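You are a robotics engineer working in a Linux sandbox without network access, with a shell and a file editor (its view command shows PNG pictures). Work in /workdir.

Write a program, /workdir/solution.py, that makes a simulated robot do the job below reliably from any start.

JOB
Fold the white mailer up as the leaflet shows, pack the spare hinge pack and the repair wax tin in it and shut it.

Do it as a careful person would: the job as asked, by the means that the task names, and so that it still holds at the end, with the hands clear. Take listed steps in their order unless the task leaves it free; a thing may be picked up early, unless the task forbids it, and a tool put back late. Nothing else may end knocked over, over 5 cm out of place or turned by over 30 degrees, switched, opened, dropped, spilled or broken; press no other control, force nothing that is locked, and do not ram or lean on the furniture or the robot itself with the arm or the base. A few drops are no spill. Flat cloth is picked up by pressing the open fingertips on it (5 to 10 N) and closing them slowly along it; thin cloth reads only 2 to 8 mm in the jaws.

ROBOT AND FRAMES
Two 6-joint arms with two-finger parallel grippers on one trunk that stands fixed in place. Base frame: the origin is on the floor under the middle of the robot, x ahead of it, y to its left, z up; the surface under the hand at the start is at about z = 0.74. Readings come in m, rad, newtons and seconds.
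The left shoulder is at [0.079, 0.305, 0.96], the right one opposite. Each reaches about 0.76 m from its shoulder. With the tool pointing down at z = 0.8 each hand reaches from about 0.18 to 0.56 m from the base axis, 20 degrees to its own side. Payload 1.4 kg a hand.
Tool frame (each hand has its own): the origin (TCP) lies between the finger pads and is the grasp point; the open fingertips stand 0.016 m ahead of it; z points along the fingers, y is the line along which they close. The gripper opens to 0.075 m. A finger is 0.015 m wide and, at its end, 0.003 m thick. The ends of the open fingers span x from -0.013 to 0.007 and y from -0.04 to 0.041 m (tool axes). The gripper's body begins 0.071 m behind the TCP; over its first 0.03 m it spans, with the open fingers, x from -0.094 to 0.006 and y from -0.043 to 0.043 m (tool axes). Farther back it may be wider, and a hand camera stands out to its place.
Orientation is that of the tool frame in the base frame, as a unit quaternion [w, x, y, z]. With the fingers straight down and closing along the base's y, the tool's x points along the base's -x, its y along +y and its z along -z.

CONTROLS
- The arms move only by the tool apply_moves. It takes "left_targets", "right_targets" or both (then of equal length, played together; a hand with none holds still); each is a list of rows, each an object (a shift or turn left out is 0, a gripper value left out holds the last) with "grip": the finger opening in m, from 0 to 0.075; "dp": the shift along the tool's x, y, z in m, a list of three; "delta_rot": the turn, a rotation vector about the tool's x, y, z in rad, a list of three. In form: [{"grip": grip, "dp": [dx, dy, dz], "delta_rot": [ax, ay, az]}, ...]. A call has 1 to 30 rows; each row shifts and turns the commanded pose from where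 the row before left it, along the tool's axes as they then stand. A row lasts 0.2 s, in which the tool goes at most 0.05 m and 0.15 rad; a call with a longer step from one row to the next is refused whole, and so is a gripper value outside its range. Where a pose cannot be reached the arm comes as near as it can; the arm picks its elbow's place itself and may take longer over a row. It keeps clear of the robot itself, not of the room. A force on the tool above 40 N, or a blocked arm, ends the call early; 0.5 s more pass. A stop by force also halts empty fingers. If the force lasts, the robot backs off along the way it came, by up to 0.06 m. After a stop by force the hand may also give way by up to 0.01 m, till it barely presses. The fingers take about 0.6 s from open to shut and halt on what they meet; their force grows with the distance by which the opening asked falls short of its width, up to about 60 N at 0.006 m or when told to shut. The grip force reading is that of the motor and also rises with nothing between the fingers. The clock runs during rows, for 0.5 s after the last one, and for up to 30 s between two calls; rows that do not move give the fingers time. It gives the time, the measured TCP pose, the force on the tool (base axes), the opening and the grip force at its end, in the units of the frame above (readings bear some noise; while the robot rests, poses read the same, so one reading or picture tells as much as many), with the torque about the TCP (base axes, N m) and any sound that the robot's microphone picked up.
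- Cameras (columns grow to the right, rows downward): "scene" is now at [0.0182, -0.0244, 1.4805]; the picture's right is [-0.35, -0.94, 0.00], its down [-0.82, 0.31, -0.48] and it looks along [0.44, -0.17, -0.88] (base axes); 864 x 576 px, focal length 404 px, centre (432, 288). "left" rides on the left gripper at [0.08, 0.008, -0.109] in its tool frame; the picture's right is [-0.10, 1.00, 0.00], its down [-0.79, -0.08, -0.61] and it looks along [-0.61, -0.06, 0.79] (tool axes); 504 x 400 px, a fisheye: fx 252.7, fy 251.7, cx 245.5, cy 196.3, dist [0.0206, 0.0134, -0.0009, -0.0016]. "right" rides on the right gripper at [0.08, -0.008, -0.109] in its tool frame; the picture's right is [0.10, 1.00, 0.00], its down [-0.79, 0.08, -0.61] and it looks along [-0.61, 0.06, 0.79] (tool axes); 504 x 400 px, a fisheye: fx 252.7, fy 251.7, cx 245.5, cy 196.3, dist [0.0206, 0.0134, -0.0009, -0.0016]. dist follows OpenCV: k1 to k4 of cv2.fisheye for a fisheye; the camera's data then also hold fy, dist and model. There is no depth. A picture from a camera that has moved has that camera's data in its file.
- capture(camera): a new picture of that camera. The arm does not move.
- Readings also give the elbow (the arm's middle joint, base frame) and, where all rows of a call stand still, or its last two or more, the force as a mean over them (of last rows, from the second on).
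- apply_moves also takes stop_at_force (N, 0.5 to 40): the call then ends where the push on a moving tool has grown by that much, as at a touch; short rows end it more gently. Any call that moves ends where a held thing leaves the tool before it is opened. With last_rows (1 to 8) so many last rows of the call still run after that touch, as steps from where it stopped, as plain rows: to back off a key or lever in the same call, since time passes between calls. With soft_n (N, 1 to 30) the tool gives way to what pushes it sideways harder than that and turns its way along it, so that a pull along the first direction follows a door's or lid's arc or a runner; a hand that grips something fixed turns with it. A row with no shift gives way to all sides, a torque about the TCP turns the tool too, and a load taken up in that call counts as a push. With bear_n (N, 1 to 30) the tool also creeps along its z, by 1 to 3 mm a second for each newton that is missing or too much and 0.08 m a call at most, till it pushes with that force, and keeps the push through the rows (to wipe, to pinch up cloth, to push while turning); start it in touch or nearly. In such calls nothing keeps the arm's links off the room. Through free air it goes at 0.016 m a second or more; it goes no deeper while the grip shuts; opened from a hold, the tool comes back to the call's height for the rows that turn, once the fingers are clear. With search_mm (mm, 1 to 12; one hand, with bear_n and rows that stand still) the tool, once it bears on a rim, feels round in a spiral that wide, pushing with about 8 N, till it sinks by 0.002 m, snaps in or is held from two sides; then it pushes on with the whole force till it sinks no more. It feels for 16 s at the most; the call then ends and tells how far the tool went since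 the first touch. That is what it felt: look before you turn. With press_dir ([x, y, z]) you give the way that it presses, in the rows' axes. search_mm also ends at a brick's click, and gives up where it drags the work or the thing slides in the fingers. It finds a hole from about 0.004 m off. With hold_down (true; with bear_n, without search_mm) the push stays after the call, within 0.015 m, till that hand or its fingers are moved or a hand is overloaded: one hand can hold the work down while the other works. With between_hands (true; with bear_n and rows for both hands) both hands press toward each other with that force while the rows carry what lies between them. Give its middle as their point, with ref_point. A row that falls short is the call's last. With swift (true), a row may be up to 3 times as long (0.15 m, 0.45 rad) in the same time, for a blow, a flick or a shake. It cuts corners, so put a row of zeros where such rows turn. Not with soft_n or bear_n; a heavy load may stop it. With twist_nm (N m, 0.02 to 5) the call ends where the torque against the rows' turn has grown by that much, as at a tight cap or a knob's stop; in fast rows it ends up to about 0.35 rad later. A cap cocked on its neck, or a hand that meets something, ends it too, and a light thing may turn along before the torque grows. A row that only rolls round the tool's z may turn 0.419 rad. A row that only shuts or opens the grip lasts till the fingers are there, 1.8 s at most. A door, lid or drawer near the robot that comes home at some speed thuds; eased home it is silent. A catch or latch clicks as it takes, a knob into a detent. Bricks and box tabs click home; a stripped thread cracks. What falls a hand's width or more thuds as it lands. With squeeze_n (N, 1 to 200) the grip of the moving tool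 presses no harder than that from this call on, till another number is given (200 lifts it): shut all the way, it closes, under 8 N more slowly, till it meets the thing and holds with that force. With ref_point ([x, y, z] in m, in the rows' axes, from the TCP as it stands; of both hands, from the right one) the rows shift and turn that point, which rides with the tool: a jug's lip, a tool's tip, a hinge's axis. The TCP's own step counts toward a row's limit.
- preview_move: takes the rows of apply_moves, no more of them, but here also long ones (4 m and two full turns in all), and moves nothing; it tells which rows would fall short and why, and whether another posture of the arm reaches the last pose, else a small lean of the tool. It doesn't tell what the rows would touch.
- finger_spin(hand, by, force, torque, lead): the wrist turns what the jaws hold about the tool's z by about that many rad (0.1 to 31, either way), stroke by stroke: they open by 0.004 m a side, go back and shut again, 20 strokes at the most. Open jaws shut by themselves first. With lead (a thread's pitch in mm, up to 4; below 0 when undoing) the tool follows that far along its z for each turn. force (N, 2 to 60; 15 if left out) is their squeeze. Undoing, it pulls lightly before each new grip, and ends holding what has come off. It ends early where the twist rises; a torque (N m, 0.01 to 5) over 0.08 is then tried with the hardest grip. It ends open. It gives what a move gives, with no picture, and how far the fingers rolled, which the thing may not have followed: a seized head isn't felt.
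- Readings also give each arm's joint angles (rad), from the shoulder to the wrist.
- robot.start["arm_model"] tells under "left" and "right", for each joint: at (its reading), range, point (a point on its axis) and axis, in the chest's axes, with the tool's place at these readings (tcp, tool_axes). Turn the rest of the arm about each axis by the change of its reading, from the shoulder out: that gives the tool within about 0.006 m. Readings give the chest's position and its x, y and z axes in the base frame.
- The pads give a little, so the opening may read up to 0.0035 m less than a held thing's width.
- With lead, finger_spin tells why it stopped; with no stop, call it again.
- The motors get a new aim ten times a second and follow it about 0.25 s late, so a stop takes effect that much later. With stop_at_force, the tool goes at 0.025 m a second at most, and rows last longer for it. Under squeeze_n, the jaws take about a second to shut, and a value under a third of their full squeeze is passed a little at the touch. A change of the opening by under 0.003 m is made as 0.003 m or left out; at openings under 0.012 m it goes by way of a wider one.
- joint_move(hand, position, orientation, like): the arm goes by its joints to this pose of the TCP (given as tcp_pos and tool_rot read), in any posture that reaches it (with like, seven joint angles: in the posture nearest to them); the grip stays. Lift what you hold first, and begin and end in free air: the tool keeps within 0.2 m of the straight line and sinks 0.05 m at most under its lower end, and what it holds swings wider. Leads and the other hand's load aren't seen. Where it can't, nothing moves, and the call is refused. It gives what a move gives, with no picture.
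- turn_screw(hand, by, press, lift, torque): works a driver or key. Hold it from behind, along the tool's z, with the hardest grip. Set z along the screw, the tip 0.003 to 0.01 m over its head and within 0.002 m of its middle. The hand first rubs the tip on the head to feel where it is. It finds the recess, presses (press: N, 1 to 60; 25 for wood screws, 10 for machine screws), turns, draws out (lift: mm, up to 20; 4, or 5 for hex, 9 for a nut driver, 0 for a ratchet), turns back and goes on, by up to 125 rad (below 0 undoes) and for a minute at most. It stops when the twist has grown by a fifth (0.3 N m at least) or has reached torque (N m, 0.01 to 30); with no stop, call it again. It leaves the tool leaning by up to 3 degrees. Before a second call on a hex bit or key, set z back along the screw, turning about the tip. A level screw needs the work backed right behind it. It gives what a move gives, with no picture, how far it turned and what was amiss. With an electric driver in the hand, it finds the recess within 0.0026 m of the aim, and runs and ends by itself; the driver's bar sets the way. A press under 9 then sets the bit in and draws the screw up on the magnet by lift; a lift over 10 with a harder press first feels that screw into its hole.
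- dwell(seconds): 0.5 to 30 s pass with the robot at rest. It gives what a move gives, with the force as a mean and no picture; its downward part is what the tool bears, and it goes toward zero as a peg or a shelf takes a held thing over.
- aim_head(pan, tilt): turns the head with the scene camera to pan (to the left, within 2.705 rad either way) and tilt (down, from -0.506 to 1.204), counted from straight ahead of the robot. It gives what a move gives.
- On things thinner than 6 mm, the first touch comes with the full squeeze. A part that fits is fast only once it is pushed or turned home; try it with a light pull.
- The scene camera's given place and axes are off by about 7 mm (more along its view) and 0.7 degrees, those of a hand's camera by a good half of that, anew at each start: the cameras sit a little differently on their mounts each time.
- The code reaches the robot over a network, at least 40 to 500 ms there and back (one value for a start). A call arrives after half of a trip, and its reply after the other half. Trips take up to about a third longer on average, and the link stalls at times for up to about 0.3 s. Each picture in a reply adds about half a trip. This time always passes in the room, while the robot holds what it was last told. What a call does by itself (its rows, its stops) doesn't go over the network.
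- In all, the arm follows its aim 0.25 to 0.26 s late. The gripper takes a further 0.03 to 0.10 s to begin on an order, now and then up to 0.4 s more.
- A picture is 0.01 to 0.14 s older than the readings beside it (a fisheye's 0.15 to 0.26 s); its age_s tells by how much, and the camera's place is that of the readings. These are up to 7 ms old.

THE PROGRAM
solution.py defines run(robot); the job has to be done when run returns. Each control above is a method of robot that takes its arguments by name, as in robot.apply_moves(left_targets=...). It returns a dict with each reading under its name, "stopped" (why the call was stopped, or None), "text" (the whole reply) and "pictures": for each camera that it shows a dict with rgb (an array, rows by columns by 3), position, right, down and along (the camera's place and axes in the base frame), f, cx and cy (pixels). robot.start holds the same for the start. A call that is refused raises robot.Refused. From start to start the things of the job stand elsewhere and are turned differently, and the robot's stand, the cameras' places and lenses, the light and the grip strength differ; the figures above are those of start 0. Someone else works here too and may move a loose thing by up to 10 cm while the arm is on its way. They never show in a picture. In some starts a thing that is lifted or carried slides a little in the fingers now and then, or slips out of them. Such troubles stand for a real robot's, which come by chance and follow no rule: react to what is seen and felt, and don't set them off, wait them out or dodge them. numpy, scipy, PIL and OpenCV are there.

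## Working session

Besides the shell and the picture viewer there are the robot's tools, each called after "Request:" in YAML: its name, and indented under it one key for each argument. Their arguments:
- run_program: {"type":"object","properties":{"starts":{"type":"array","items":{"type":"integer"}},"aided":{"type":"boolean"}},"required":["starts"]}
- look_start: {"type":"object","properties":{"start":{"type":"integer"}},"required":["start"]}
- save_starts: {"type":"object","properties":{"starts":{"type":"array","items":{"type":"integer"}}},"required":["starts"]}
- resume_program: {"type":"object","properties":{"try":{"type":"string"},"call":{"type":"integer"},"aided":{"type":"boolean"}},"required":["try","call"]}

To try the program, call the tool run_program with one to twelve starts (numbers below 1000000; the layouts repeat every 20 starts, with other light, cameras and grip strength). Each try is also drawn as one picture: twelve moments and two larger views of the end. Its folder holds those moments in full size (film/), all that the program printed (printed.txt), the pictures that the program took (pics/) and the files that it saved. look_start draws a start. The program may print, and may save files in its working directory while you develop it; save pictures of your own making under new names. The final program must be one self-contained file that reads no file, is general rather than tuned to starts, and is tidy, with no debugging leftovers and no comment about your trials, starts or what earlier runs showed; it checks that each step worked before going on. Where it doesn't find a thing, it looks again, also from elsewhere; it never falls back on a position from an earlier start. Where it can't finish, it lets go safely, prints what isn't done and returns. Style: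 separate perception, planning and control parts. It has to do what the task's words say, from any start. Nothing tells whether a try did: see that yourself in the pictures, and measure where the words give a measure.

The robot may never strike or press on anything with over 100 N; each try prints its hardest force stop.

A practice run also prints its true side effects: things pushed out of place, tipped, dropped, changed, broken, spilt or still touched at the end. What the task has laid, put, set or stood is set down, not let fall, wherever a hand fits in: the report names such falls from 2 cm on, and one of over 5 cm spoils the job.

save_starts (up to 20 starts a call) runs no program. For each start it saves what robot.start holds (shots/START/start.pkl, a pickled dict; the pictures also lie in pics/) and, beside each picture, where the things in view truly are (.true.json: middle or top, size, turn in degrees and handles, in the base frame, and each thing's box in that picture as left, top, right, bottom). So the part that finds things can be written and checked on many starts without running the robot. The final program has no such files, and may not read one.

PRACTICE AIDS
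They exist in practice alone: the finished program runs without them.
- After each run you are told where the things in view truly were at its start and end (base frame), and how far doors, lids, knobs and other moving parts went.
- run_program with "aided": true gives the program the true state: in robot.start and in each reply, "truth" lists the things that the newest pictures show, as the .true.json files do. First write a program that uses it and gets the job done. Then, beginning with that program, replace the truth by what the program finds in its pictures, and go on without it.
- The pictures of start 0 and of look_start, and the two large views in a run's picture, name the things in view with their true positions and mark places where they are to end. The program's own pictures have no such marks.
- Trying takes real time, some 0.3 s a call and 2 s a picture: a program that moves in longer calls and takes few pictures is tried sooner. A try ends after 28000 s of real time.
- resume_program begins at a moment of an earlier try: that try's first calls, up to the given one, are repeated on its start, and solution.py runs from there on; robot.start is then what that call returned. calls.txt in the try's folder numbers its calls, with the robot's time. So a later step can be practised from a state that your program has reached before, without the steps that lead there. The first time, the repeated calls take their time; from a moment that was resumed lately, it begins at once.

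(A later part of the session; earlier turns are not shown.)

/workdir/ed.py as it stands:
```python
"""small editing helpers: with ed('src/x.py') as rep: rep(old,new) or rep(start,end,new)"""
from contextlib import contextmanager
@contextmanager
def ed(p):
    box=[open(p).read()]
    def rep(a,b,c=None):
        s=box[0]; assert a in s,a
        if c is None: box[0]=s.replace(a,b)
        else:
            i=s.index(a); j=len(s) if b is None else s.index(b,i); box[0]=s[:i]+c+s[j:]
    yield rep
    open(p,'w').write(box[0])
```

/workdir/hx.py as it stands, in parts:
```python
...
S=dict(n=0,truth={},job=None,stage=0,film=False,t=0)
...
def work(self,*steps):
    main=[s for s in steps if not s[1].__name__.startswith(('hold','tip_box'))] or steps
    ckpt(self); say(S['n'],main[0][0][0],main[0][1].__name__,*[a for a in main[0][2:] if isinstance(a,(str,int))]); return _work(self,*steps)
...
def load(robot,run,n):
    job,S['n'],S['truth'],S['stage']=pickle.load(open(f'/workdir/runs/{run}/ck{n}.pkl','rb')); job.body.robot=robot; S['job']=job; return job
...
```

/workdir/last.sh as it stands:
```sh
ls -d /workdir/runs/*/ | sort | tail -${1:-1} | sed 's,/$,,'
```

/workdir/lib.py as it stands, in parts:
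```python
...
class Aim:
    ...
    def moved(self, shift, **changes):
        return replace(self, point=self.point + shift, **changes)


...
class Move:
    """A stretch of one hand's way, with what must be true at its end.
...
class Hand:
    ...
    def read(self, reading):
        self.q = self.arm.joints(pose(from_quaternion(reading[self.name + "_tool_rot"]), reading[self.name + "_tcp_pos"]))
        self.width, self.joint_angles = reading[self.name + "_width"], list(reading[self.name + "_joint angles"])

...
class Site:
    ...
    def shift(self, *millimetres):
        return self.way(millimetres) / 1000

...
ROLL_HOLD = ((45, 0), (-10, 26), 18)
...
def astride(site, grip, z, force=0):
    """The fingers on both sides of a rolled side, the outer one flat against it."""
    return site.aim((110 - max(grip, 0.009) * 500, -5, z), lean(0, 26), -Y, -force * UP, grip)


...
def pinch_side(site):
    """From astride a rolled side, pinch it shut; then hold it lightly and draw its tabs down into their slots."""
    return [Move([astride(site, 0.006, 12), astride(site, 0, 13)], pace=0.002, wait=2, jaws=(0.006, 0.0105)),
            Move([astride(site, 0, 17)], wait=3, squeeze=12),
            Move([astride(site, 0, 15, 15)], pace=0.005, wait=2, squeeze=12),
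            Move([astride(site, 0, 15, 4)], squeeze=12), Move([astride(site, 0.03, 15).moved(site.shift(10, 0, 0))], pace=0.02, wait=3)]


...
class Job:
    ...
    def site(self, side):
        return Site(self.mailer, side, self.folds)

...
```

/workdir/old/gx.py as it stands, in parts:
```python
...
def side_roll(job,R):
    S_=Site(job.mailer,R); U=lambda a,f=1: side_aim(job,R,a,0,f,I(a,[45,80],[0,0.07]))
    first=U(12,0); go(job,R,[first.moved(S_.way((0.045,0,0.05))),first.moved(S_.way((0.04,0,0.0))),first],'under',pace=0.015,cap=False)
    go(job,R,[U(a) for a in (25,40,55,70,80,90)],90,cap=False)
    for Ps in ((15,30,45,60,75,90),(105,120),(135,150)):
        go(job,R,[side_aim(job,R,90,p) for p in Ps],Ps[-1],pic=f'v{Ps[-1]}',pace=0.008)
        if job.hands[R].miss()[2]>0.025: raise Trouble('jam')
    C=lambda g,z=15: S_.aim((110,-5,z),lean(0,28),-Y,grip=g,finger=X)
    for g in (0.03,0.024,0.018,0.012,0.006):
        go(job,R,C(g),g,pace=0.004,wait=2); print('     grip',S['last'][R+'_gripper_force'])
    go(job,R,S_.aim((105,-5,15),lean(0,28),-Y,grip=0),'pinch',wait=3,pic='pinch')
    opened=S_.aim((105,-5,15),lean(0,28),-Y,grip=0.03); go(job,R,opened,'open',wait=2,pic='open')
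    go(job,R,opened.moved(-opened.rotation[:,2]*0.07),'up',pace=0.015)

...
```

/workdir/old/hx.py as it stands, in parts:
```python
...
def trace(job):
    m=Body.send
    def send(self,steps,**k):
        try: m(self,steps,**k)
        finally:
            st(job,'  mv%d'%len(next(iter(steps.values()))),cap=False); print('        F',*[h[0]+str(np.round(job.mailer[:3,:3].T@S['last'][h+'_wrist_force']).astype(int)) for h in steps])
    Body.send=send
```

```bash
cd /workdir && seg(){ awk -v a=$2 -v b=$3 '{n=$1; if(n=="!")n=$2; if(n+0>=a && n+0<=b) print}' runs/077_start$1/trace.txt | tr -s ' ' | cut -c1-150; echo; }; echo S8; seg 8 663 682; echo S12; seg 12 545 581; echo S3; seg 3 422 454; echo S9; seg 9 536 588
```

```text
S8
663 pack left
 667 m0 l[424,51,33] m[0,-1,1] P[0,0,0] F[0,0,3] w74.8 
 668 m1 l[424,51,8] m[-1,-2,1] P[0,0,0] F[1,0,3] w74.8 
 669 m2 l[423,51,7] m[-1,-1,0] P[0,0,0] F[1,0,6] w51.4 
 670 m3 l[422,49,28] m[-2,-3,-4] P[0,0,0] F[1,0,-5] w51.4 
 673 m4 l[38,11,84] m[0,1,-1] P[0,0,0] F[0,0,-4] w51.4 
 674 m5 l[38,12,23] m[0,2,3] P[0,0,0] F[-1,-1,1] w51.4 
 675 m6 l[41,8,11] m[3,-2,1] P[0,0,-2] F[1,-1,6] w51.4 
 ! 676 heard: crack
 676 m7 l[38,13,12] m[0,3,2] P[0,0,0] F[0,-1,2] w62.6 
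 677 m8 l[32,19,48] m[-6,9,8] P[0,0,0] F[-1,0,-3] w62.6 

S12
545 pack left
 549 m0 l[419,6,33] m[1,1,1] P[0,0,0] F[0,0,2] w74.8 
 550 m1 l[419,5,8] m[1,0,1] P[0,0,0] F[-1,1,2] w74.8 
 551 m2 l[418,6,7] m[0,1,0] P[0,0,0] F[0,1,6] w51.5 
 ! 552 stopped in row 4 (left hand): the held thing left the tool; the commanded pose is now the measured one
 552 m3 l[418,5,33] m[0,0,0] P[0,0,0] F[-1,0,-2] w40.9 
 554 m0 l[260,20,30] m[-1,0,0] P[0,0,0] F[0,-4,1] w0.0 
 555 m1 l[261,11,4] m[1,-8,-3] P[0,0,-2] F[-1,0,6] w0.0 
 556 m2 l[287,11,7] m[27,-9,0] P[0,0,0] F[7,-4,13] w74.1 
 566 m0 l[419,6,32] m[0,0,0] P[0,0,0] F[1,-1,2] w75.0 
 567 m1 l[419,6,8] m[1,1,1] P[0,0,0] F[0,0,2] w75.0 
 568 m2 l[418,5,6] m[0,0,-1] P[0,0,0] F[-1,1,4] w51.3 
 569 m3 l[417,3,29] m[-2,-2,-3] P[0,0,0] F[-1,-1,-5] w51.3 
 572 m4 l[37,10,84] m[-1,0,0] P[0,0,0] F[-1,-1,-4] w51.3 
 573 m5 l[37,10,19] m[-1,0,0] P[0,0,0] F[-1,0,0] w51.3 
 574 m6 l[40,7,10] m[1,-3,0] P[0,0,-2] F[0,-1,6] w51.5 
 575 m7 l[37,11,11] m[-1,1,1] P[0,0,0] F[0,0,2] w63.1 
 576 m8 l[34,15,45] m[-4,6,5] P[0,0,0] F[0,-1,-2] w63.1 

S3
422 r roll_side
 424 m0 l[66,-48,89] m[5,-5,-2] P[0,0,0] F[0,1,2] w0.0 
 425 m1 l[46,-4,10] m[0,-1,-1] P[0,0,0] F[2,-3,2] w0.0 
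 426 m2 l[45,-2,7] m[0,-2,4] P[0,0,-3] F[4,-6,10] w0.0 
 427 m3 l[46,-3,6] m[1,-3,3] P[0,0,-8] F[5,-5,15] w0.0 
 428 m4 l[47,-5,4] m[2,-5,1] P[0,0,-18] F[4,-4,25] w0.0 
 430 m0 r[275,-6,63] m[3,-1,0] P[0,0,0] F[-1,-3,2] w0.0 
 434 m1 r[271,-7,11] m[-2,-2,-1] P[0,0,0] F[0,0,-3] w0.0 
 435 m2 r[230,-7,2] m[-2,-2,-1] P[0,0,0] F[2,3,-3] w0.0 
 436 m3 r[110,-5,122] m[-6,0,3] P[-2,0,0] F[5,-4,0] w71.1 
 437 m4 r[55,-7,67] m[-1,-2,-2] P[-2,0,-3] F[1,1,4] w68.0 
 438 m5 r[61,-6,44] m[2,-2,1] P[0,0,-2] F[1,0,4] w54.8 
 439 m6 r[73,-4,25] m[0,1,6] P[0,0,0] F[0,-1,5] w39.2 
 440 m7 r[95,-2,18] m[1,3,6] P[0,0,0] F[3,-4,4] w31.7 
 441 m0 l[56,-38,96] m[-4,5,4] P[0,0,0] F[-2,3,0] w0.0 
 442 m0 r[97,-2,18] m[-9,3,5] P[0,0,0] F[-3,2,0] w8.6 
 443 m1 r[98,-3,19] m[-7,2,2] P[0,0,0] F[0,1,-3] w8.6 
 444 m2 r[100,-6,17] m[-6,-1,2] P[0,0,-15] F[1,-3,17] w8.6 
 445 m3 r[99,-4,18] m[-7,1,3] P[0,0,-4] F[1,-6,9] w8.6 
 446 m4 r[99,-5,14] m[-6,0,-1] P[0,0,0] F[2,-3,0] w29.7 

S9
536 l roll_side
 538 m0 r[68,-48,88] m[7,-4,-4] P[0,0,0] F[0,0,1] w0.0 
 539 m1 r[45,-3,10] m[-1,1,0] P[0,0,0] F[1,-3,2] w0.0 
 540 m2 r[44,-2,6] m[-1,-2,3] P[0,0,-3] F[4,-6,8] w0.0 
 541 m3 r[45,-3,5] m[0,-3,2] P[0,0,-8] F[3,-5,12] w0.0 
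 542 m4 r[45,-6,2] m[0,-6,0] P[0,0,-18] F[2,-5,23] w0.0 
 544 m0 l[276,-8,62] m[4,-3,-2] P[0,0,0] F[-2,-4,-1] w0.0 
 546 m1 l[273,-3,12] m[1,1,0] P[0,0,0] F[1,0,2] w0.0 
 ! 547 stopped in row 5 (left hand): the force on the tool passed its limit at 40 N (the readings are from after the stop); the commanded pose is now 
 547 m2 l[247,-4,7] m[0,0,0] P[0,0,0] F[-1,-1,0] w0.0 
556 l roll_side
 558 m0 r[65,-47,89] m[5,-4,-3] P[0,0,0] F[1,1,2] w0.0 
 561 m1 r[47,-4,9] m[0,0,-1] P[0,0,0] F[-1,0,2] w0.0 
 562 m2 r[46,-3,6] m[1,-3,3] P[0,0,-3] F[3,-5,10] w0.0 
 563 m3 r[46,-4,4] m[1,-4,2] P[0,0,-8] F[4,-5,15] w0.0 
 564 m4 r[47,-6,3] m[2,-6,0] P[0,0,-18] F[3,-3,24] w0.0 
 566 m0 l[277,-11,63] m[5,-6,-2] P[0,0,0] F[-1,-4,1] w0.0 
 568 m1 l[273,-4,13] m[1,1,1] P[0,0,0] F[-1,-4,1] w0.0 
 569 m2 l[233,-6,4] m[1,-2,0] P[0,0,0] F[1,4,-2] w0.0 
 570 m3 l[111,-3,122] m[-5,2,2] P[-2,0,0] F[3,-3,0] w69.0 
 571 m4 l[56,-7,65] m[1,-2,-4] P[-2,0,-3] F[1,2,3] w69.0 
 572 m5 l[60,-6,41] m[1,-1,-2] P[0,0,-2] F[0,1,4] w53.8 
 573 m6 l[72,-2,23] m[0,3,5] P[0,0,0] F[-1,0,4] w39.4 
 574 m7 l[95,-1,17] m[1,4,5] P[0,0,0] F[3,-4,3] w32.4 
 575 m0 r[60,-40,93] m[-1,4,2] P[0,0,0] F[-2,3,-1] w0.0 
 576 m0 l[97,0,16] m[-8,5,3] P[0,0,0] F[-3,3,-1] w8.6 
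 577 m1 l[100,-3,18] m[-5,2,1] P[0,0,0] F[-1,-1,-3] w8.6 
 578 m2 l[101,-5,16] m[-4,0,1] P[0,0,-15] F[1,-4,20] w8.6 
 579 m3 l[101,-4,17] m[-4,1,2] P[0,0,-4] F[2,-7,10] w8.6 
 580 m4 l[103,-7,9] m[-2,-2,-6] P[0,0,0] F[1,-2,0] w29.6 
```

View /workdir/runs/077_start3/film.png

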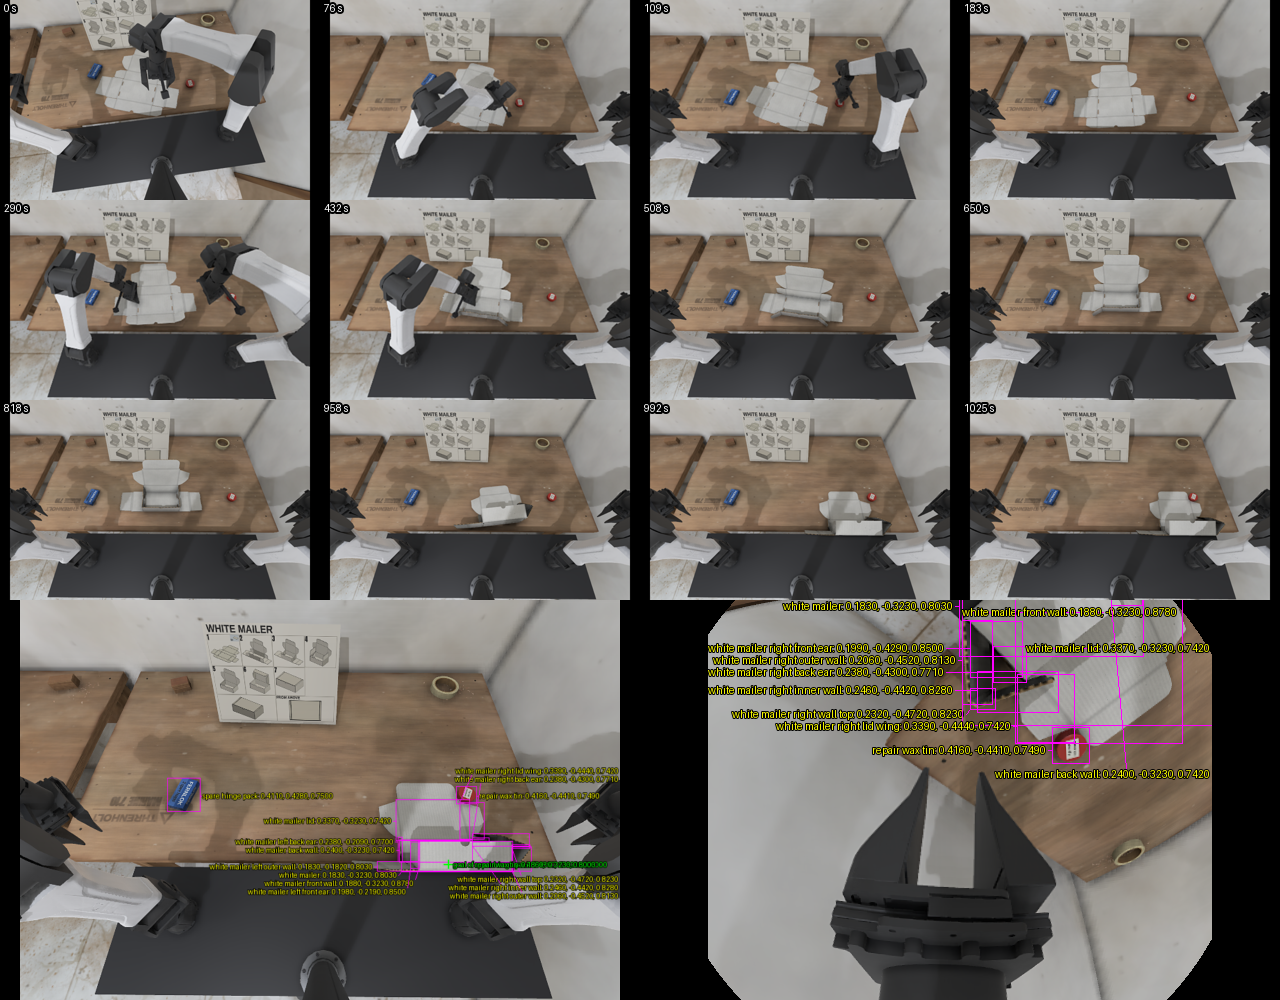

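```bash
cd /workdir && python - <<'E'
import re,glob
for d in sorted(glob.glob('runs/077_*'))+sorted(glob.glob('runs/072_*')):
    L=open(d+'/trace.txt').read().split('\n')
    for i,l in enumerate(L):
        if re.search(r'(roll|lock)_side',l):
            j=next(k for k in range(i,len(L)) if 'see' in L[k])
            seg=[x for x in L[i+1:j]]
            body=[x for x in seg if ' m' in x and '!' not in x][-5:]
            f=lambda x:(lambda m:f"{m[1]},{m[2]},{m[3]} w{m[4]}")(re.search(r'[lr]\[(-?\d+),(-?\d+),(-?\d+)\].*w([\d.]+)',x))
            c=[x.split()[1] for x in seg if 'click' in x]
            print(d[5:],l.strip()[:12],' | '.join(f(x) for x in body[:4]),'CLICK' if c else '',re.sub(r'.*m\d\d','',L[j]))
E
grep -n "see" runs/077_start3/printed.txt | tail -7 | cut -c1-120
```

```text
077_start1 485 r roll_s 98,0,15 w8.7 | 100,-1,16 w8.7 | 101,-8,10 w8.7 | 100,-3,14 w8.7   ro88 rt83(70) ri26?
077_start1 528 r lock_s 104,-7,14 w8.5 | 107,-8,18 w8.5 | 107,-15,9 w8.7 | 107,-11,11 w8.5   rt90(69) ri90(109)
077_start1 554 r lock_s 104,-5,14 w8.9 | 105,-5,16 w8.9 | 105,-12,10 w8.9 | 105,-8,13 w8.9   rt90(75) ri90(104)
077_start1 616 l roll_s 98,2,17 w8.9 | 100,0,18 w8.9 | 101,-3,15 w8.9 | 100,-1,16 w8.9   lo88? lt84? li12?
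077_start12 437 r roll_s 98,0,18 w8.8 | 100,-3,19 w8.8 | 101,-6,16 w8.8 | 101,-4,17 w8.8   ro88? rt85? ri23?
077_start12 501 l roll_s 100,0,18 w8.8 | 101,-1,19 w8.8 | 103,-8,13 w8.8 | 102,-3,16 w8.8   lo89? lt56(78) li46?
077_start3 422 r roll_s 97,-2,18 w8.6 | 98,-3,19 w8.6 | 100,-6,17 w8.6 | 99,-4,18 w8.6     see 270,-108,-55(34,2,28) m4 rbe91(85) ro43(52) rt55(50) ri66(59)
077_start5 465 r roll_s 96,0,16 w8.7 | 99,-2,18 w8.7 | 100,-7,12 w9.0 | 99,-3,15 w9.0 CLICK  B87? rfe96(90) ro88? rt84(80) ri12?
077_start5 534 l roll_s 98,1,17 w8.7 | 102,-2,18 w8.7 | 103,-4,17 w8.7 | 102,-3,17 w8.7   lo87? lt44? li45?
077_start8 554 r roll_s 96,-2,16 w8.6 | 98,-4,18 w8.6 | 100,-11,11 w8.6 | 99,-6,15 w8.6   ro88? rt84(77) ri22?
077_start8 620 l roll_s 100,-2,18 w8.8 | 101,-4,20 w8.8 | 103,-9,15 w8.8 | 102,-5,17 w8.8   lo88? lt53(80) li42?
077_start9 470 r roll_s 95,2,19 w8.6 | 99,0,20 w9.0 | 100,-6,14 w9.4 | 99,-2,16 w9.4 CLICK  B87? T-1? ro89? rt84? ri23?
077_start9 536 l roll_s 45,-3,5 w0.0 | 45,-6,2 w0.0 | 276,-8,62 w0.0 | 273,-3,12 w0.0   lo6? li3
077_start9 556 l roll_s 97,0,16 w8.6 | 100,-3,18 w8.6 | 101,-5,16 w8.6 | 101,-4,17 w8.6   lo88? lt53? li45?
072_start16 585 r roll_s 99,-2,15 w8.6 | 101,-4,16 w8.6 | 102,-10,12 w8.6 | 102,-6,14 w8.6   ro89? rt84(70) ri16?
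072_start16 630 r lock_s 105,-7,13 w8.6 | 106,-8,16 w8.6 | 107,-14,10 w8.6 | 106,-10,12 w8.6   rt90(75)
072_start16 682 l roll_s 99,-1,18 w8.6 | 99,-1,19 w8.6 | 101,-6,14 w8.6 | 100,-3,17 w8.6   lo89? lt54(78) li45?
072_start17 455 r roll_s 100,-2,15 w8.7 | 102,-4,17 w8.7 | 103,-8,14 w8.7 | 103,-6,15 w8.7   ro88? rt53(78) ri53?
072_start17 523 l roll_s 98,0,17 w8.7 | 101,-3,18 w8.7 | 104,-5,16 w8.7 | 102,-4,17 w8.7   lo88? lt54? li42?
072_start19 508 r roll_s 100,0,17 w8.6 | 101,-1,18 w8.9 | 103,-6,13 w9.1 | 102,-3,15 w9.1 CLICK  B87? ro88? rt82? ri18?
072_start19 589 l roll_s 96,-1,16 w8.6 | 98,-2,17 w9.1 | 99,-7,11 w9.1 | 98,-3,14 w9.1 CLICK  lo88? lt47(80) li47?
27:   see 391,2,-90(-2,-2,-1) m80 ro6? rt15
29:   see 393,2,-89(-1,-2,-1) m80 B84?
31:   see 270,-108,-55(34,2,28) m4 rbe91(85) ro43(52) rt55(50) ri66(59)
35:   see 262,-188,-55(54,19,26) m5 F59(89) B85(71) rbe91(85) ro42(51) ri64(59)
39:   see 238,-250,-66(56,11,24) m5 F59(89) B84(69) rfe96? rbe91(85) ro41(50) ri64(59) lbe100(72)
43:   see 237,-286,-66(54,9,24) m7 F60(89) B85(69) rfe103? rbe91(85) ro42(50) ri65(59) lbe100(73)
47:   see 239,-310,-65(56,13,25) m7 F60(89) B86(69) rfe108? rbe91(85) ro43(50) ri64(59) lbe100(73)
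```

```bash
cd /workdir && python - <<'E'
from ed import ed
with ed('hx.py') as rep:
    rep("""w{hand.width*1000:.1f}\"""","""w{hand.width*1000:.1f} g{S['last'][h+'_gripper_force']:.0f}\"""")
E
cat > seg.sh <<'E'
# seg.sh RUNDIR FROM TO
awk -v a=${2:-0} -v b=${3:-99999} '{n=$1; if(n=="!"||n=="back")n=$2; if(n=="see"||n=="side"||n=="at"||n=="the")n=last; last=n; if(n+0>=a && n+0<=b) print}' runs/$1/trace.txt | tr -s ' ' | cut -c1-150
E
cat > solution.py <<'E'
import sys; sys.path.insert(0,'/workdir')
from hx import *
@guard
def run(robot):
    job=load(robot,'077_start3',422)
    def pinch(site):
        S['film']=True
        return pinch_side(site)
    job.work(('left', hold_floor, *ROLL_HOLD), ('right', roll_side), ('left', leave_floor), ('right', pinch))
E
```

```text
(no output)
```

Request:
resume_program:
  try: "077_start3"
  call: 422
  aided: true

```text
start 3: the program ran to its end; ended at 956 s after 37 calls; force stops 0; side effects: none; picture: runs/078_start3/film.png
truly, at the start (base frame, m): white mailer middle [0.368, 0.092, 0.741], turned -108.0 degrees; spare hinge pack middle [0.538, 0.346, 0.75], turned 157.0 degrees; white mailer inside top [0.372, 0.09, 0.743], turned -108.0 degrees; repair wax tin middle [0.377, -0.23, 0.749], turned 2.0 degrees; white mailer right front ear middle [0.233, -0.006, 0.741], turned to -0.0 degrees (shut 90.0, open 0.0); white mailer right outer wall middle [0.324, -0.042, 0.741], turned to 0.0 degrees (shut 90.0, open 0.0); white mailer right wall top middle [0.313, -0.076, 0.741], turned to 0.0 degrees (shut 90.0, open 0.0); white mailer right inner wall middle [0.301, -0.11, 0.741], turned to 0.0 degrees (shut 90.0, open 0.0); white mailer front wall middle [0.274, 0.123, 0.741], turned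 to 0.0 degrees (shut 90.0, open 0.0); white mailer right back ear middle [0.419, -0.067, 0.741], turned to 0.0 degrees (shut 90.0, open 0.0); white mailer back wall middle [0.462, 0.061, 0.741], turned to -0.0 degrees (shut 90.0, open 0.0); white mailer right lid wing middle [0.518, -0.086, 0.741], turned to 0.0 degrees (shut 90.0, open 0.0); white mailer left front ear middle [0.317, 0.25, 0.741], turned to -0.0 degrees (shut 90.0, open 0.0); white mailer left outer wall middle [0.412, 0.226, 0.741], turned to 0.0 degrees (shut 90.0, open 0.0); white mailer lid middle [0.555, 0.03, 0.741], turned to 0.0 degrees (shut 90.0, open 0.0); white mailer left inner wall middle [0.434, 0.293, 0.741], turned to 0.0 degrees (shut 90.0, open 0.0)
truly, at the end (base frame, m): white mailer middle [0.391, 0.01, 0.741], turned -88.0 degrees; spare hinge pack middle [0.411, 0.428, 0.75], turned 166.0 degrees; white mailer inside top [0.395, 0.01, 0.743], turned -88.0 degrees; repair wax tin middle [0.416, -0.432, 0.749], turned -30.0 degrees; white mailer left inner wall middle [0.381, 0.222, 0.742], turned to 0.3 degrees (shut 90.0, open 0.0); white mailer left wall top middle [0.383, 0.187, 0.742], turned to -0.3 degrees (shut 90.0, open 0.0); white mailer left outer wall middle [0.384, 0.151, 0.742], turned to 0.4 degrees (shut 90.0, open 0.0); white mailer left front ear middle [0.348, 0.112, 0.774], turned to 91.3 degrees (shut 90.0, open 0.0); white mailer left lid wing middle [0.465, 0.135, 0.872], turned to 1.2 degrees (shut 90.0, open 0.0)
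truly, parts that move: white mailer right front ear turns from 90 (shut) to 0 (open) degrees: -0 at the start, -57.2 to 170.4 on the way, 89.6 at the end; white mailer right outer wall turns from 90 (shut) to 0 (open) degrees: 0 at the start, -7.4 to 90.4 on the way, 89.7 at the end; white mailer right wall top turns from 90 (shut) to 0 (open) degrees: 0 at the start, 0 to 99.1 on the way, 75.9 at the end; white mailer right inner wall turns from 90 (shut) to 0 (open) degrees: 0 at the start, 0 to 108.4 on the way, 103.2 at the end; white mailer front wall turns from 90 (shut) to 0 (open) degrees: 0 at the start, 0 to 155.4 on the way, 87.3 at the end; white mailer right back ear turns from 90 (shut) to 0 (open) degrees: 0 at the start, -28.3 to 171.4 on the way, 89.6 at the end; white mailer back wall turns from 90 (shut) to 0 (open) degrees: -0 at the start, -0 to 148.5 on the way, 83.9 at the end; white mailer right lid wing turns from 90 (shut) to 0 (open) degrees: 0 at the start, 0 to 10.9 on the way, 1.3 at the end
```

```bash
cd /workdir; sh seg.sh 078_start3 422; cat solution.py
```

```text
422 r roll_side
 424 m0 l[66,-47,89] m[5,-4,-3] P[0,0,0] F[1,0,2] w0.0 g41 
 425 m1 l[47,-5,9] m[0,-1,-1] P[0,0,0] F[2,-3,2] w0.0 g40 
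 426 m2 l[46,-2,7] m[1,-2,4] P[0,0,-3] F[4,-6,11] w0.0 g40 
 427 m3 l[46,-3,6] m[1,-3,3] P[0,0,-8] F[5,-6,15] w0.0 g41 
 428 m4 l[47,-5,4] m[2,-5,1] P[0,0,-18] F[4,-5,26] w0.0 g41 
 430 m0 r[276,-8,62] m[4,-3,-2] P[0,0,0] F[-1,-3,0] w0.0 g41 
 432 m1 r[274,-5,11] m[1,0,-1] P[0,0,0] F[1,0,2] w0.0 g41 
 433 m2 r[233,-7,2] m[0,-2,-2] P[0,0,0] F[2,3,-3] w0.0 g41 
 434 m3 r[110,-2,122] m[-5,2,2] P[-2,0,0] F[3,-4,0] w71.1 g0 
 435 m4 r[57,-4,66] m[1,1,-3] P[-2,0,-3] F[1,1,5] w68.0 g0 
 436 m5 r[62,-4,44] m[4,1,1] P[0,0,-2] F[0,0,6] w53.9 g0 
 437 m6 r[72,-2,24] m[-1,3,6] P[0,0,0] F[0,-1,5] w39.6 g2 
 438 m7 r[95,0,18] m[1,5,6] P[0,0,0] F[3,-4,4] w31.9 g1 
 439 m0 l[58,-39,95] m[-3,5,3] P[0,0,0] F[-2,4,-2] w0.0 g40 
 440 m0 r[97,0,18] m[-8,5,5] P[0,0,0] F[-3,4,-1] w8.8 g34 rfe90 ro90 rt72 ri108 lfe91 lbe89 @393,13,744,-88 tilt1
 442 m1 r[99,-2,19] m[-6,3,2] P[0,0,0] F[-1,0,-3] w8.8 g34 rfe90 ro90 rt72 ri108 lfe91 lbe89 @391,11,744,-88 tilt1
 444 m2 r[100,-5,17] m[-6,0,2] P[0,0,-15] F[2,-8,20] w8.8 g34 rfe90 ro90 rt72 ri108 lfe91 lbe89 @390,11,742,-88 tilt1
 446 m3 r[99,-3,18] m[-6,2,3] P[0,0,-4] F[2,-7,11] w8.6 g34 rfe90 ro90 rt72 ri108 lfe91 lbe89 @391,11,742,-88
 448 m4 r[103,-5,11] m[-2,0,-4] P[0,0,0] F[1,-2,2] w29.7 g0 rfe90 ro90 rt76 ri103 lfe91 lbe89 @391,10,741,-88
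 back 450 r[101,-41,93] m[-1,4,1] P[0,0,0] F[1,0,-2] w29.7 g0 rfe90 ro90 rt76 ri103 lfe91 lbe89 @391,10,741,-88
 back 455 l[72,-78,174] m[-3,4,2] P[0,0,0] F[1,1,-2] w0.0 g41 rfe90 rt76 ri103 lfe91 lbe89 @391,10,741,-88
import sys; sys.path.insert(0,'/workdir')
from hx import *
@guard
def run(robot):
    job=load(robot,'077_start3',422)
    def pinch(site):
        S['film']=True
        return pinch_side(site)
    job.work(('left', hold_floor, *ROLL_HOLD), ('right', roll_side), ('left', leave_floor), ('right', pinch))
```

```bash
cd /workdir && cat > solution.py <<'E'
import sys; sys.path.insert(0,'/workdir')
from hx import *
@guard
def run(robot):
    job=load(robot,'077_start3',422)
    def pinch(site):
        S['film']=True
        return [Move([astride(site, 0.006, 12), astride(site, 0, 13)], pace=0.002, wait=4, squeeze=10),
            Move([astride(site, 0, 15, 8)], pace=0.005, wait=1, squeeze=10),
            Move([astride(site, 0, 15, 15)], pace=0.005, wait=1, squeeze=10),
            Move([astride(site, 0, 15, 4)], squeeze=10), Move([astride(site, 0.03, 15).moved(site.shift(10, 0, 0))], pace=0.02, wait=3)]
    job.work(('left', hold_floor, *ROLL_HOLD), ('right', roll_side), ('left', leave_floor), ('right', pinch))
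E
```

```text
(no output)
```

Request:
resume_program:
  try: "077_start3"
  call: 422
  aided: true

```text
start 3: the program ran to its end; ended at 955 s after 37 calls; force stops 0; side effects: spares box right side is still touched; spares box right inner is still touched; spares box front is still touched; picture: runs/079_start3/film.png
truly, at the start (base frame, m): white mailer middle [0.368, 0.092, 0.741], turned -108.0 degrees; spare hinge pack middle [0.538, 0.346, 0.75], turned 157.0 degrees; white mailer inside top [0.372, 0.09, 0.743], turned -108.0 degrees; repair wax tin middle [0.377, -0.23, 0.749], turned 2.0 degrees; white mailer right front ear middle [0.233, -0.006, 0.741], turned to -0.0 degrees (shut 90.0, open 0.0); white mailer right outer wall middle [0.324, -0.042, 0.741], turned to 0.0 degrees (shut 90.0, open 0.0); white mailer right wall top middle [0.313, -0.076, 0.741], turned to 0.0 degrees (shut 90.0, open 0.0); white mailer right inner wall middle [0.301, -0.11, 0.741], turned to 0.0 degrees (shut 90.0, open 0.0); white mailer front wall middle [0.274, 0.123, 0.741], turned to 0.0 degrees (shut 90.0, open 0.0); white mailer right back ear middle [0.419, -0.067, 0.741], turned to 0.0 degrees (shut 90.0, open 0.0); white mailer back wall middle [0.462, 0.061, 0.741], turned to -0.0 degrees (shut 90.0, open 0.0); white mailer right lid wing middle [0.518, -0.086, 0.741], turned to 0.0 degrees (shut 90.0, open 0.0); white mailer left front ear middle [0.317, 0.25, 0.741], turned to -0.0 degrees (shut 90.0, open 0.0); white mailer left outer wall middle [0.412, 0.226, 0.741], turned to 0.0 degrees (shut 90.0, open 0.0); white mailer lid middle [0.555, 0.03, 0.741], turned to 0.0 degrees (shut 90.0, open 0.0); white mailer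 left inner wall middle [0.434, 0.293, 0.741], turned to 0.0 degrees (shut 90.0, open 0.0)
truly, at the end (base frame, m): white mailer middle [0.242, -0.415, 0.896], turned -126.0 degrees; spare hinge pack middle [0.411, 0.428, 0.75], turned 166.0 degrees; repair wax tin middle [0.416, -0.432, 0.749], turned -30.0 degrees; white mailer right front ear middle [0.196, -0.484, 0.98], turned to 89.4 degrees (shut 90.0, open 0.0); white mailer right outer wall middle [0.206, -0.509, 0.951], turned to 88.7 degrees (shut 90.0, open 0.0); white mailer right wall top middle [0.233, -0.517, 0.968], turned to 89.1 degrees (shut 90.0, open 0.0); white mailer front wall middle [0.243, -0.386, 0.967], turned to 84.6 degrees (shut 90.0, open 0.0); white mailer back wall middle [0.29, -0.465, 0.863], turned to 84.6 degrees (shut 90.0, open 0.0); white mailer right lid wing middle [0.301, -0.594, 0.95], turned to 1.3 degrees (shut 90.0, open 0.0); white mailer lid middle [0.367, -0.501, 0.91], turned to -1.5 degrees (shut 90.0, open 0.0); white mailer left front ear middle [0.313, -0.323, 0.911], turned to 89.7 degrees (shut 90.0, open 0.0); white mailer left back ear middle [0.345, -0.361, 0.848], turned to 71.5 degrees (shut 90.0, open 0.0); white mailer tuck flap middle [0.442, -0.536, 0.955], turned to -0.0 degrees (shut 90.0, open 0.0); white mailer left outer wall middle [0.321, -0.308, 0.851], turned to 1.0 degrees (shut 90.0, open 0.0); white mailer left lid wing middle [0.436, -0.408, 0.871], turned to -1.4 degrees (shut 90.0, open 0.0); white mailer left wall top middle [0.341, -0.28, 0.84], turned to 1.2 degrees (shut 90.0, open 0.0)
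truly, parts that move: white mailer right front ear turns from 90 (shut) to 0 (open) degrees: -0 at the start, -0 to 90.2 on the way, 89.4 at the end; white mailer right outer wall turns from 90 (shut) to 0 (open) degrees: 0 at the start, 0 to 90.4 on the way, 88.7 at the end; white mailer right wall top turns from 90 (shut) to 0 (open) degrees: 0 at the start, 0 to 99.1 on the way, 89.1 at the end; white mailer right inner wall turns from 90 (shut) to 0 (open) degrees: 0 at the start, 0 to 73.9 on the way, 65.9 at the end; white mailer front wall turns from 90 (shut) to 0 (open) degrees: 0 at the start, 0 to 87.5 on the way, 84.6 at the end; white mailer right back ear turns from 90 (shut) to 0 (open) degrees: 0 at the start, 0 to 91.8 on the way, 89.5 at the end; white mailer back wall turns from 90 (shut) to 0 (open) degrees: -0 at the start, -0 to 86.4 on the way, 84.6 at the end; white mailer right lid wing turns from 90 (shut) to 0 (open) degrees: 0 at the start, 0 to 1.3 on the way, 1.3 at the end
```

```bash
cd /workdir; sh seg.sh $(basename $(./last.sh 1)) 436
```

```text
 436 m5 r[63,-4,44] m[4,1,1] P[0,0,-2] F[0,0,6] w53.9 g0 
 437 m6 r[72,-2,25] m[-1,3,7] P[0,0,0] F[0,-1,5] w39.6 g2 
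 438 m7 r[95,-1,18] m[1,4,6] P[0,0,0] F[4,-4,4] w32.1 g1 
 439 m0 l[58,-38,94] m[-2,5,3] P[0,0,0] F[-1,4,-1] w0.0 g41 
 440 m0 r[98,-2,17] m[-7,3,4] P[0,0,0] F[-3,3,0] w24.2 g7 ro89 rt91 ri73 lfe91 lbe89 @394,5,741,-88
 442 m1 r[99,-3,17] m[-7,2,2] P[0,0,-8] F[-2,1,1] w24.2 g7 ro89 rt90 ri74 lfe91 lbe89 @393,4,741,-88
 444 m2 r[99,-5,16] m[-6,0,1] P[0,0,-15] F[-1,1,6] w24.2 g6 ro89 rt90 ri74 lfe91 lbe89 @393,4,741,-88
 446 m3 r[99,-2,17] m[-7,3,2] P[0,0,-4] F[0,0,0] w24.2 g6 ro89 rt90 ri74 lfe91 lbe89 @393,4,741,-88
 448 m4 r[100,-3,17] m[-5,2,2] P[0,0,0] F[-1,-2,0] w30.4 g1 ro89 rt90 ri69 lfe91 lbe89 @392,0,742,-88
 back 450 r[99,-40,99] m[-1,3,1] P[0,0,0] F[0,1,-2] w30.4 g1 ro89 rt90 ri68 lfe91 lbe89 lo3 @351,-6,800,-90 tilt25
 back 455 l[73,-78,174] m[-4,4,3] P[0,0,0] F[2,0,-3] w0.0 g41 F85 ro89 rt89 ri66 lfe90 lbe72 lw-1 @242,-415,896,-126 tilt55
```

```bash
cd /workdir && cat > solution.py <<'E'
import sys; sys.path.insert(0,'/workdir')
from hx import *
@guard
def run(robot):
    job=load(robot,'077_start3',422)
    def pinch(site):
        S['film']=True
        return [Move([astride(site, 0.006, 12), astride(site, 0, 13)], pace=0.002, wait=2, jaws=(0.006, 0.0105)),
            Move([replace(astride(site, 0, 15), grip=0.012)], pace=0.02, wait=2, squeeze=14),
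            Move([astride(site, 0, 15)], pace=0.02, wait=5, squeeze=14),
            Move([astride(site, 0, 15, 8)], pace=0.005, wait=1, squeeze=14),
            Move([astride(site, 0, 15, 15)], pace=0.005, wait=1, squeeze=14),
            Move([astride(site, 0, 15, 4)], squeeze=14), Move([replace(astride(site, 0, 15), grip=0.075).moved(site.shift(8, 0, 0))], pace=0.02, wait=3)]
    job.work(('left', hold_floor, *ROLL_HOLD), ('right', roll_side), ('left', leave_floor), ('right', pinch))
E
```

```text
(no output)
```

Request:
resume_program:
  try: "077_start3"
  call: 422
  aided: true

```text
start 3: the program ran to its end; ended at 959 s after 42 calls; force stops 0; side effects: none; picture: runs/080_start3/film.png
truly, at the start (base frame, m): white mailer middle [0.368, 0.092, 0.741], turned -108.0 degrees; spare hinge pack middle [0.538, 0.346, 0.75], turned 157.0 degrees; white mailer inside top [0.372, 0.09, 0.743], turned -108.0 degrees; repair wax tin middle [0.377, -0.23, 0.749], turned 2.0 degrees; white mailer right front ear middle [0.233, -0.006, 0.741], turned to -0.0 degrees (shut 90.0, open 0.0); white mailer right outer wall middle [0.324, -0.042, 0.741], turned to 0.0 degrees (shut 90.0, open 0.0); white mailer right wall top middle [0.313, -0.076, 0.741], turned to 0.0 degrees (shut 90.0, open 0.0); white mailer right inner wall middle [0.301, -0.11, 0.741], turned to 0.0 degrees (shut 90.0, open 0.0); white mailer front wall middle [0.274, 0.123, 0.741], turned to 0.0 degrees (shut 90.0, open 0.0); white mailer right back ear middle [0.419, -0.067, 0.741], turned to 0.0 degrees (shut 90.0, open 0.0); white mailer back wall middle [0.462, 0.061, 0.741], turned to -0.0 degrees (shut 90.0, open 0.0); white mailer right lid wing middle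 [0.518, -0.086, 0.741], turned to 0.0 degrees (shut 90.0, open 0.0); white mailer left front ear middle [0.317, 0.25, 0.741], turned to -0.0 degrees (shut 90.0, open 0.0); white mailer left outer wall middle [0.412, 0.226, 0.741], turned to 0.0 degrees (shut 90.0, open 0.0); white mailer lid middle [0.555, 0.03, 0.741], turned to 0.0 degrees (shut 90.0, open 0.0); white mailer left inner wall middle [0.434, 0.293, 0.741], turned to 0.0 degrees (shut 90.0, open 0.0)
truly, at the end (base frame, m): white mailer middle [0.392, 0.007, 0.741], turned -88.0 degrees; spare hinge pack middle [0.411, 0.428, 0.75], turned 166.0 degrees; white mailer inside top [0.396, 0.007, 0.743], turned -88.0 degrees; repair wax tin middle [0.416, -0.432, 0.749], turned -30.0 degrees; white mailer left inner wall middle [0.384, 0.219, 0.742], turned to 0.5 degrees (shut 90.0, open 0.0); white mailer left wall top middle [0.385, 0.184, 0.742], turned to -0.0 degrees (shut 90.0, open 0.0); white mailer left outer wall middle [0.386, 0.148, 0.742], turned to 0.0 degrees (shut 90.0, open 0.0); white mailer left front ear middle [0.35, 0.11, 0.774], turned to 91.2 degrees (shut 90.0, open 0.0); white mailer left lid wing middle [0.467, 0.131, 0.872], turned to 1.2 degrees (shut 90.0, open 0.0)
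truly, parts that move: white mailer right front ear turns from 90 (shut) to 0 (open) degrees: -0 at the start, -0 to 90.3 on the way, 89.6 at the end; white mailer right outer wall turns from 90 (shut) to 0 (open) degrees: 0 at the start, 0 to 90.4 on the way, 89.8 at the end; white mailer right wall top turns from 90 (shut) to 0 (open) degrees: 0 at the start, 0 to 99.1 on the way, 72.4 at the end; white mailer right inner wall turns from 90 (shut) to 0 (open) degrees: 0 at the start, 0 to 110.4 on the way, 106.7 at the end; white mailer front wall turns from 90 (shut) to 0 (open) degrees: 0 at the start, 0 to 87.5 on the way, 86.9 at the end; white mailer right back ear turns from 90 (shut) to 0 (open) degrees: 0 at the start, 0 to 91.1 on the way, 89.6 at the end; white mailer back wall turns from 90 (shut) to 0 (open) degrees: -0 at the start, -0 to 86.3 on the way, 83.7 at the end; white mailer right lid wing turns from 90 (shut) to 0 (open) degrees: 0 at the start, 0 to 1.3 on the way, 1.3 at the end
```

```bash
cd /workdir; sh seg.sh $(basename $(./last.sh 1)) 437
```

```text
 437 m5 r[63,-5,43] m[4,0,0] P[0,0,-2] F[1,0,4] w54.8 g0 
 438 m6 r[72,-2,24] m[0,3,6] P[0,0,0] F[0,-2,6] w39.6 g1 
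 439 m7 r[95,-1,17] m[1,4,5] P[0,0,0] F[3,-4,3] w32.1 g1 
 440 m0 l[56,-35,97] m[-5,8,5] P[0,0,0] F[-3,3,-1] w0.0 g41 
 441 m0 r[98,-1,17] m[-8,4,4] P[0,0,0] F[-3,3,-2] w8.6 g38 ro90 rt70 ri110 lfe91 lbe89 @394,12,743,-88 tilt1
 443 m1 r[101,-4,16] m[-5,1,1] P[0,0,0] F[0,-1,-2] w11.7 g0 ro90 rt69 ri109 lfe91 lbe89 @394,9,741,-88
 445 m2 r[101,-4,16] m[-5,1,1] P[0,0,0] F[0,-2,-1] w9.0 g10 ro90 rt70 ri110 lfe91 lbe89 @393,8,742,-88
 447 m3 r[102,-7,15] m[-3,-2,0] P[0,0,-8] F[0,1,0] w9.0 g11 ro90 rt70 ri110 lfe91 lbe89 @392,7,742,-88
 449 m4 r[103,-8,14] m[-3,-3,-1] P[0,0,-15] F[-2,1,6] w9.0 g10 ro90 rt71 ri109 lfe91 lbe89 @392,7,742,-88
 451 m5 r[102,-6,15] m[-3,-1,0] P[0,0,-4] F[-1,0,1] w9.0 g10 ro90 rt71 ri109 lfe91 lbe89 @392,7,742,-88
 453 m6 r[112,-9,13] m[-2,-4,-2] P[0,0,0] F[-3,2,-1] w75.0 g0 ro90 rt72 ri107 lfe91 lbe89 @392,7,741,-88
 back 455 r[110,-46,95] m[-2,3,1] P[0,0,0] F[-3,4,0] w75.0 g0 ro90 rt72 ri107 lfe91 lbe89 @392,7,741,-88
 back 460 l[68,-73,180] m[-6,7,6] P[0,0,0] F[1,1,-3] w0.0 g41 ro90 rt72 ri107 lfe91 lbe89 @392,7,741,-88
```

```bash
cd /workdir
cat > solution.py <<'E'
import sys; sys.path.insert(0,'/workdir')
from hx import *
@guard
def run(robot):
    job=load(robot,'077_start3',422)
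    def pinch(site):
        S['film']=True
        return [Move([astride(site, 0.006, 12), astride(site, 0, 13)], pace=0.002, wait=2, jaws=(0.006, 0.0105)),
            Move([replace(astride(site, 0, 19), grip=0.012)], pace=0.02, wait=2, squeeze=14),
            Move([astride(site, 0, 19)], pace=0.02, wait=5, squeeze=14),
            Move([astride(site, 0, 17, 8)], pace=0.005, wait=1, squeeze=14),
            Move([astride(site, 0, 15, 15)], pace=0.005, wait=1, squeeze=14),
            Move([astride(site, 0, 15, 4)], squeeze=14), Move([replace(astride(site, 0, 15), grip=0.075).moved(site.shift(8, 0, 0))], pace=0.02, wait=3)]
    job.work(('left', hold_floor, *ROLL_HOLD), ('right', roll_side), ('left', leave_floor), ('right', pinch))
E
```

```text
(no output)
```

Request:
resume_program:
  try: "077_start3"
  call: 422
  aided: true

```text
start 3: the program ran to its end; ended at 961 s after 43 calls; force stops 0; side effects: none; picture: runs/081_start3/film.png
truly, at the start (base frame, m): white mailer middle [0.368, 0.092, 0.741], turned -108.0 degrees; spare hinge pack middle [0.538, 0.346, 0.75], turned 157.0 degrees; white mailer inside top [0.372, 0.09, 0.743], turned -108.0 degrees; repair wax tin middle [0.377, -0.23, 0.749], turned 2.0 degrees; white mailer right front ear middle [0.233, -0.006, 0.741], turned to -0.0 degrees (shut 90.0, open 0.0); white mailer right outer wall middle [0.324, -0.042, 0.741], turned to 0.0 degrees (shut 90.0, open 0.0); white mailer right wall top middle [0.313, -0.076, 0.741], turned to 0.0 degrees (shut 90.0, open 0.0); white mailer right inner wall middle [0.301, -0.11, 0.741], turned to 0.0 degrees (shut 90.0, open 0.0); white mailer front wall middle [0.274, 0.123, 0.741], turned to 0.0 degrees (shut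 90.0, open 0.0); white mailer right back ear middle [0.419, -0.067, 0.741], turned to 0.0 degrees (shut 90.0, open 0.0); white mailer back wall middle [0.462, 0.061, 0.741], turned to -0.0 degrees (shut 90.0, open 0.0); white mailer right lid wing middle [0.518, -0.086, 0.741], turned to 0.0 degrees (shut 90.0, open 0.0); white mailer left front ear middle [0.317, 0.25, 0.741], turned to -0.0 degrees (shut 90.0, open 0.0); white mailer left outer wall middle [0.412, 0.226, 0.741], turned to 0.0 degrees (shut 90.0, open 0.0); white mailer lid middle [0.555, 0.03, 0.741], turned to 0.0 degrees (shut 90.0, open 0.0); white mailer left inner wall middle [0.434, 0.293, 0.741], turned to 0.0 degrees (shut 90.0, open 0.0)
truly, at the end (base frame, m): white mailer middle [0.394, 0.011, 0.741], turned -88.0 degrees; spare hinge pack middle [0.411, 0.428, 0.75], turned 166.0 degrees; white mailer inside top [0.398, 0.011, 0.743], turned -88.0 degrees; repair wax tin middle [0.416, -0.432, 0.749], turned -30.0 degrees; white mailer left inner wall middle [0.388, 0.223, 0.742], turned to 0.2 degrees (shut 90.0, open 0.0); white mailer left wall top middle [0.389, 0.188, 0.742], turned to -0.4 degrees (shut 90.0, open 0.0); white mailer left outer wall middle [0.39, 0.152, 0.742], turned to 0.2 degrees (shut 90.0, open 0.0); white mailer left front ear middle [0.353, 0.114, 0.774], turned to 91.2 degrees (shut 90.0, open 0.0); white mailer left lid wing middle [0.462, 0.135, 0.873], turned to 1.2 degrees (shut 90.0, open 0.0)
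truly, parts that move: white mailer right front ear turns from 90 (shut) to 0 (open) degrees: -0 at the start, -0 to 90.2 on the way, 89.6 at the end; white mailer right outer wall turns from 90 (shut) to 0 (open) degrees: 0 at the start, 0 to 90.4 on the way, 89.6 at the end; white mailer right wall top turns from 90 (shut) to 0 (open) degrees: 0 at the start, 0 to 99.2 on the way, 80 at the end; white mailer right inner wall turns from 90 (shut) to 0 (open) degrees: 0 at the start, 0 to 109.8 on the way, 99.3 at the end; white mailer front wall turns from 90 (shut) to 0 (open) degrees: 0 at the start, 0 to 87.6 on the way, 87.6 at the end; white mailer right back ear turns from 90 (shut) to 0 (open) degrees: 0 at the start, 0 to 90.4 on the way, 89.6 at the end; white mailer back wall turns from 90 (shut) to 0 (open) degrees: -0 at the start, -0 to 87.6 on the way, 87.6 at the end; white mailer right lid wing turns from 90 (shut) to 0 (open) degrees: 0 at the start, 0 to 1.3 on the way, 1.3 at the end
```

```bash
cd /workdir; sh seg.sh $(basename $(./last.sh 1)) 439
```

```text
 439 m6 r[73,-3,22] m[1,2,4] P[0,0,0] F[0,-2,5] w39.6 g2 
 440 m7 r[96,-1,16] m[2,4,4] P[0,0,0] F[3,-4,4] w32.1 g1 
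 441 m0 l[56,-38,96] m[-5,6,4] P[0,0,0] F[-1,3,-1] w0.0 g41 
 442 m0 r[100,-2,15] m[-6,3,2] P[0,0,0] F[-3,2,-1] w8.6 g38 ro90 rt72 ri109 lfe91 lbe89 @395,10,743,-88 tilt1
 444 m1 r[102,-6,16] m[-3,-1,-3] P[0,0,0] F[0,0,-3] w11.7 g0 ro90 rt69 ri109 lfe91 lbe89 @393,7,741,-88
 446 m2 r[103,-6,16] m[-3,-1,-3] P[0,0,0] F[0,0,0] w9.0 g10 ro90 rt70 ri110 lfe91 lbe89 @393,7,742,-88
 448 m3 r[103,-8,15] m[-3,-3,-2] P[0,0,-8] F[3,-5,12] w9.0 g11 ro90 rt73 ri107 lfe91 lbe89 @393,7,741,-88
 ! 450 heard: click, click
 450 m4 r[104,-9,11] m[-2,-4,-4] P[0,0,-15] F[0,0,16] w9.5 g12 B87 ro90 rt80 ri100 lfe91 lbe89 @393,7,742,-88
 452 m5 r[103,-7,11] m[-2,-2,-4] P[0,0,-4] F[-1,-3,9] w9.2 g10 B87 ro90 rt80 ri100 lfe91 lbe89 @393,7,741,-88
 454 m6 r[112,-8,14] m[-1,-3,-1] P[0,0,0] F[-3,3,-1] w75.0 g0 B88 ro90 rt80 ri99 lfe91 lbe89 @394,11,741,-88
 back 456 r[111,-44,95] m[-1,3,1] P[0,0,0] F[-2,4,-1] w75.0 g0 B88 ro90 rt80 ri99 lfe91 lbe89 @394,11,741,-88
 back 461 l[68,-77,177] m[-5,5,3] P[0,0,0] F[1,0,-3] w0.0 g41 B88 ro90 rt80 ri99 lfe91 lbe89 @394,11,741,-88
```

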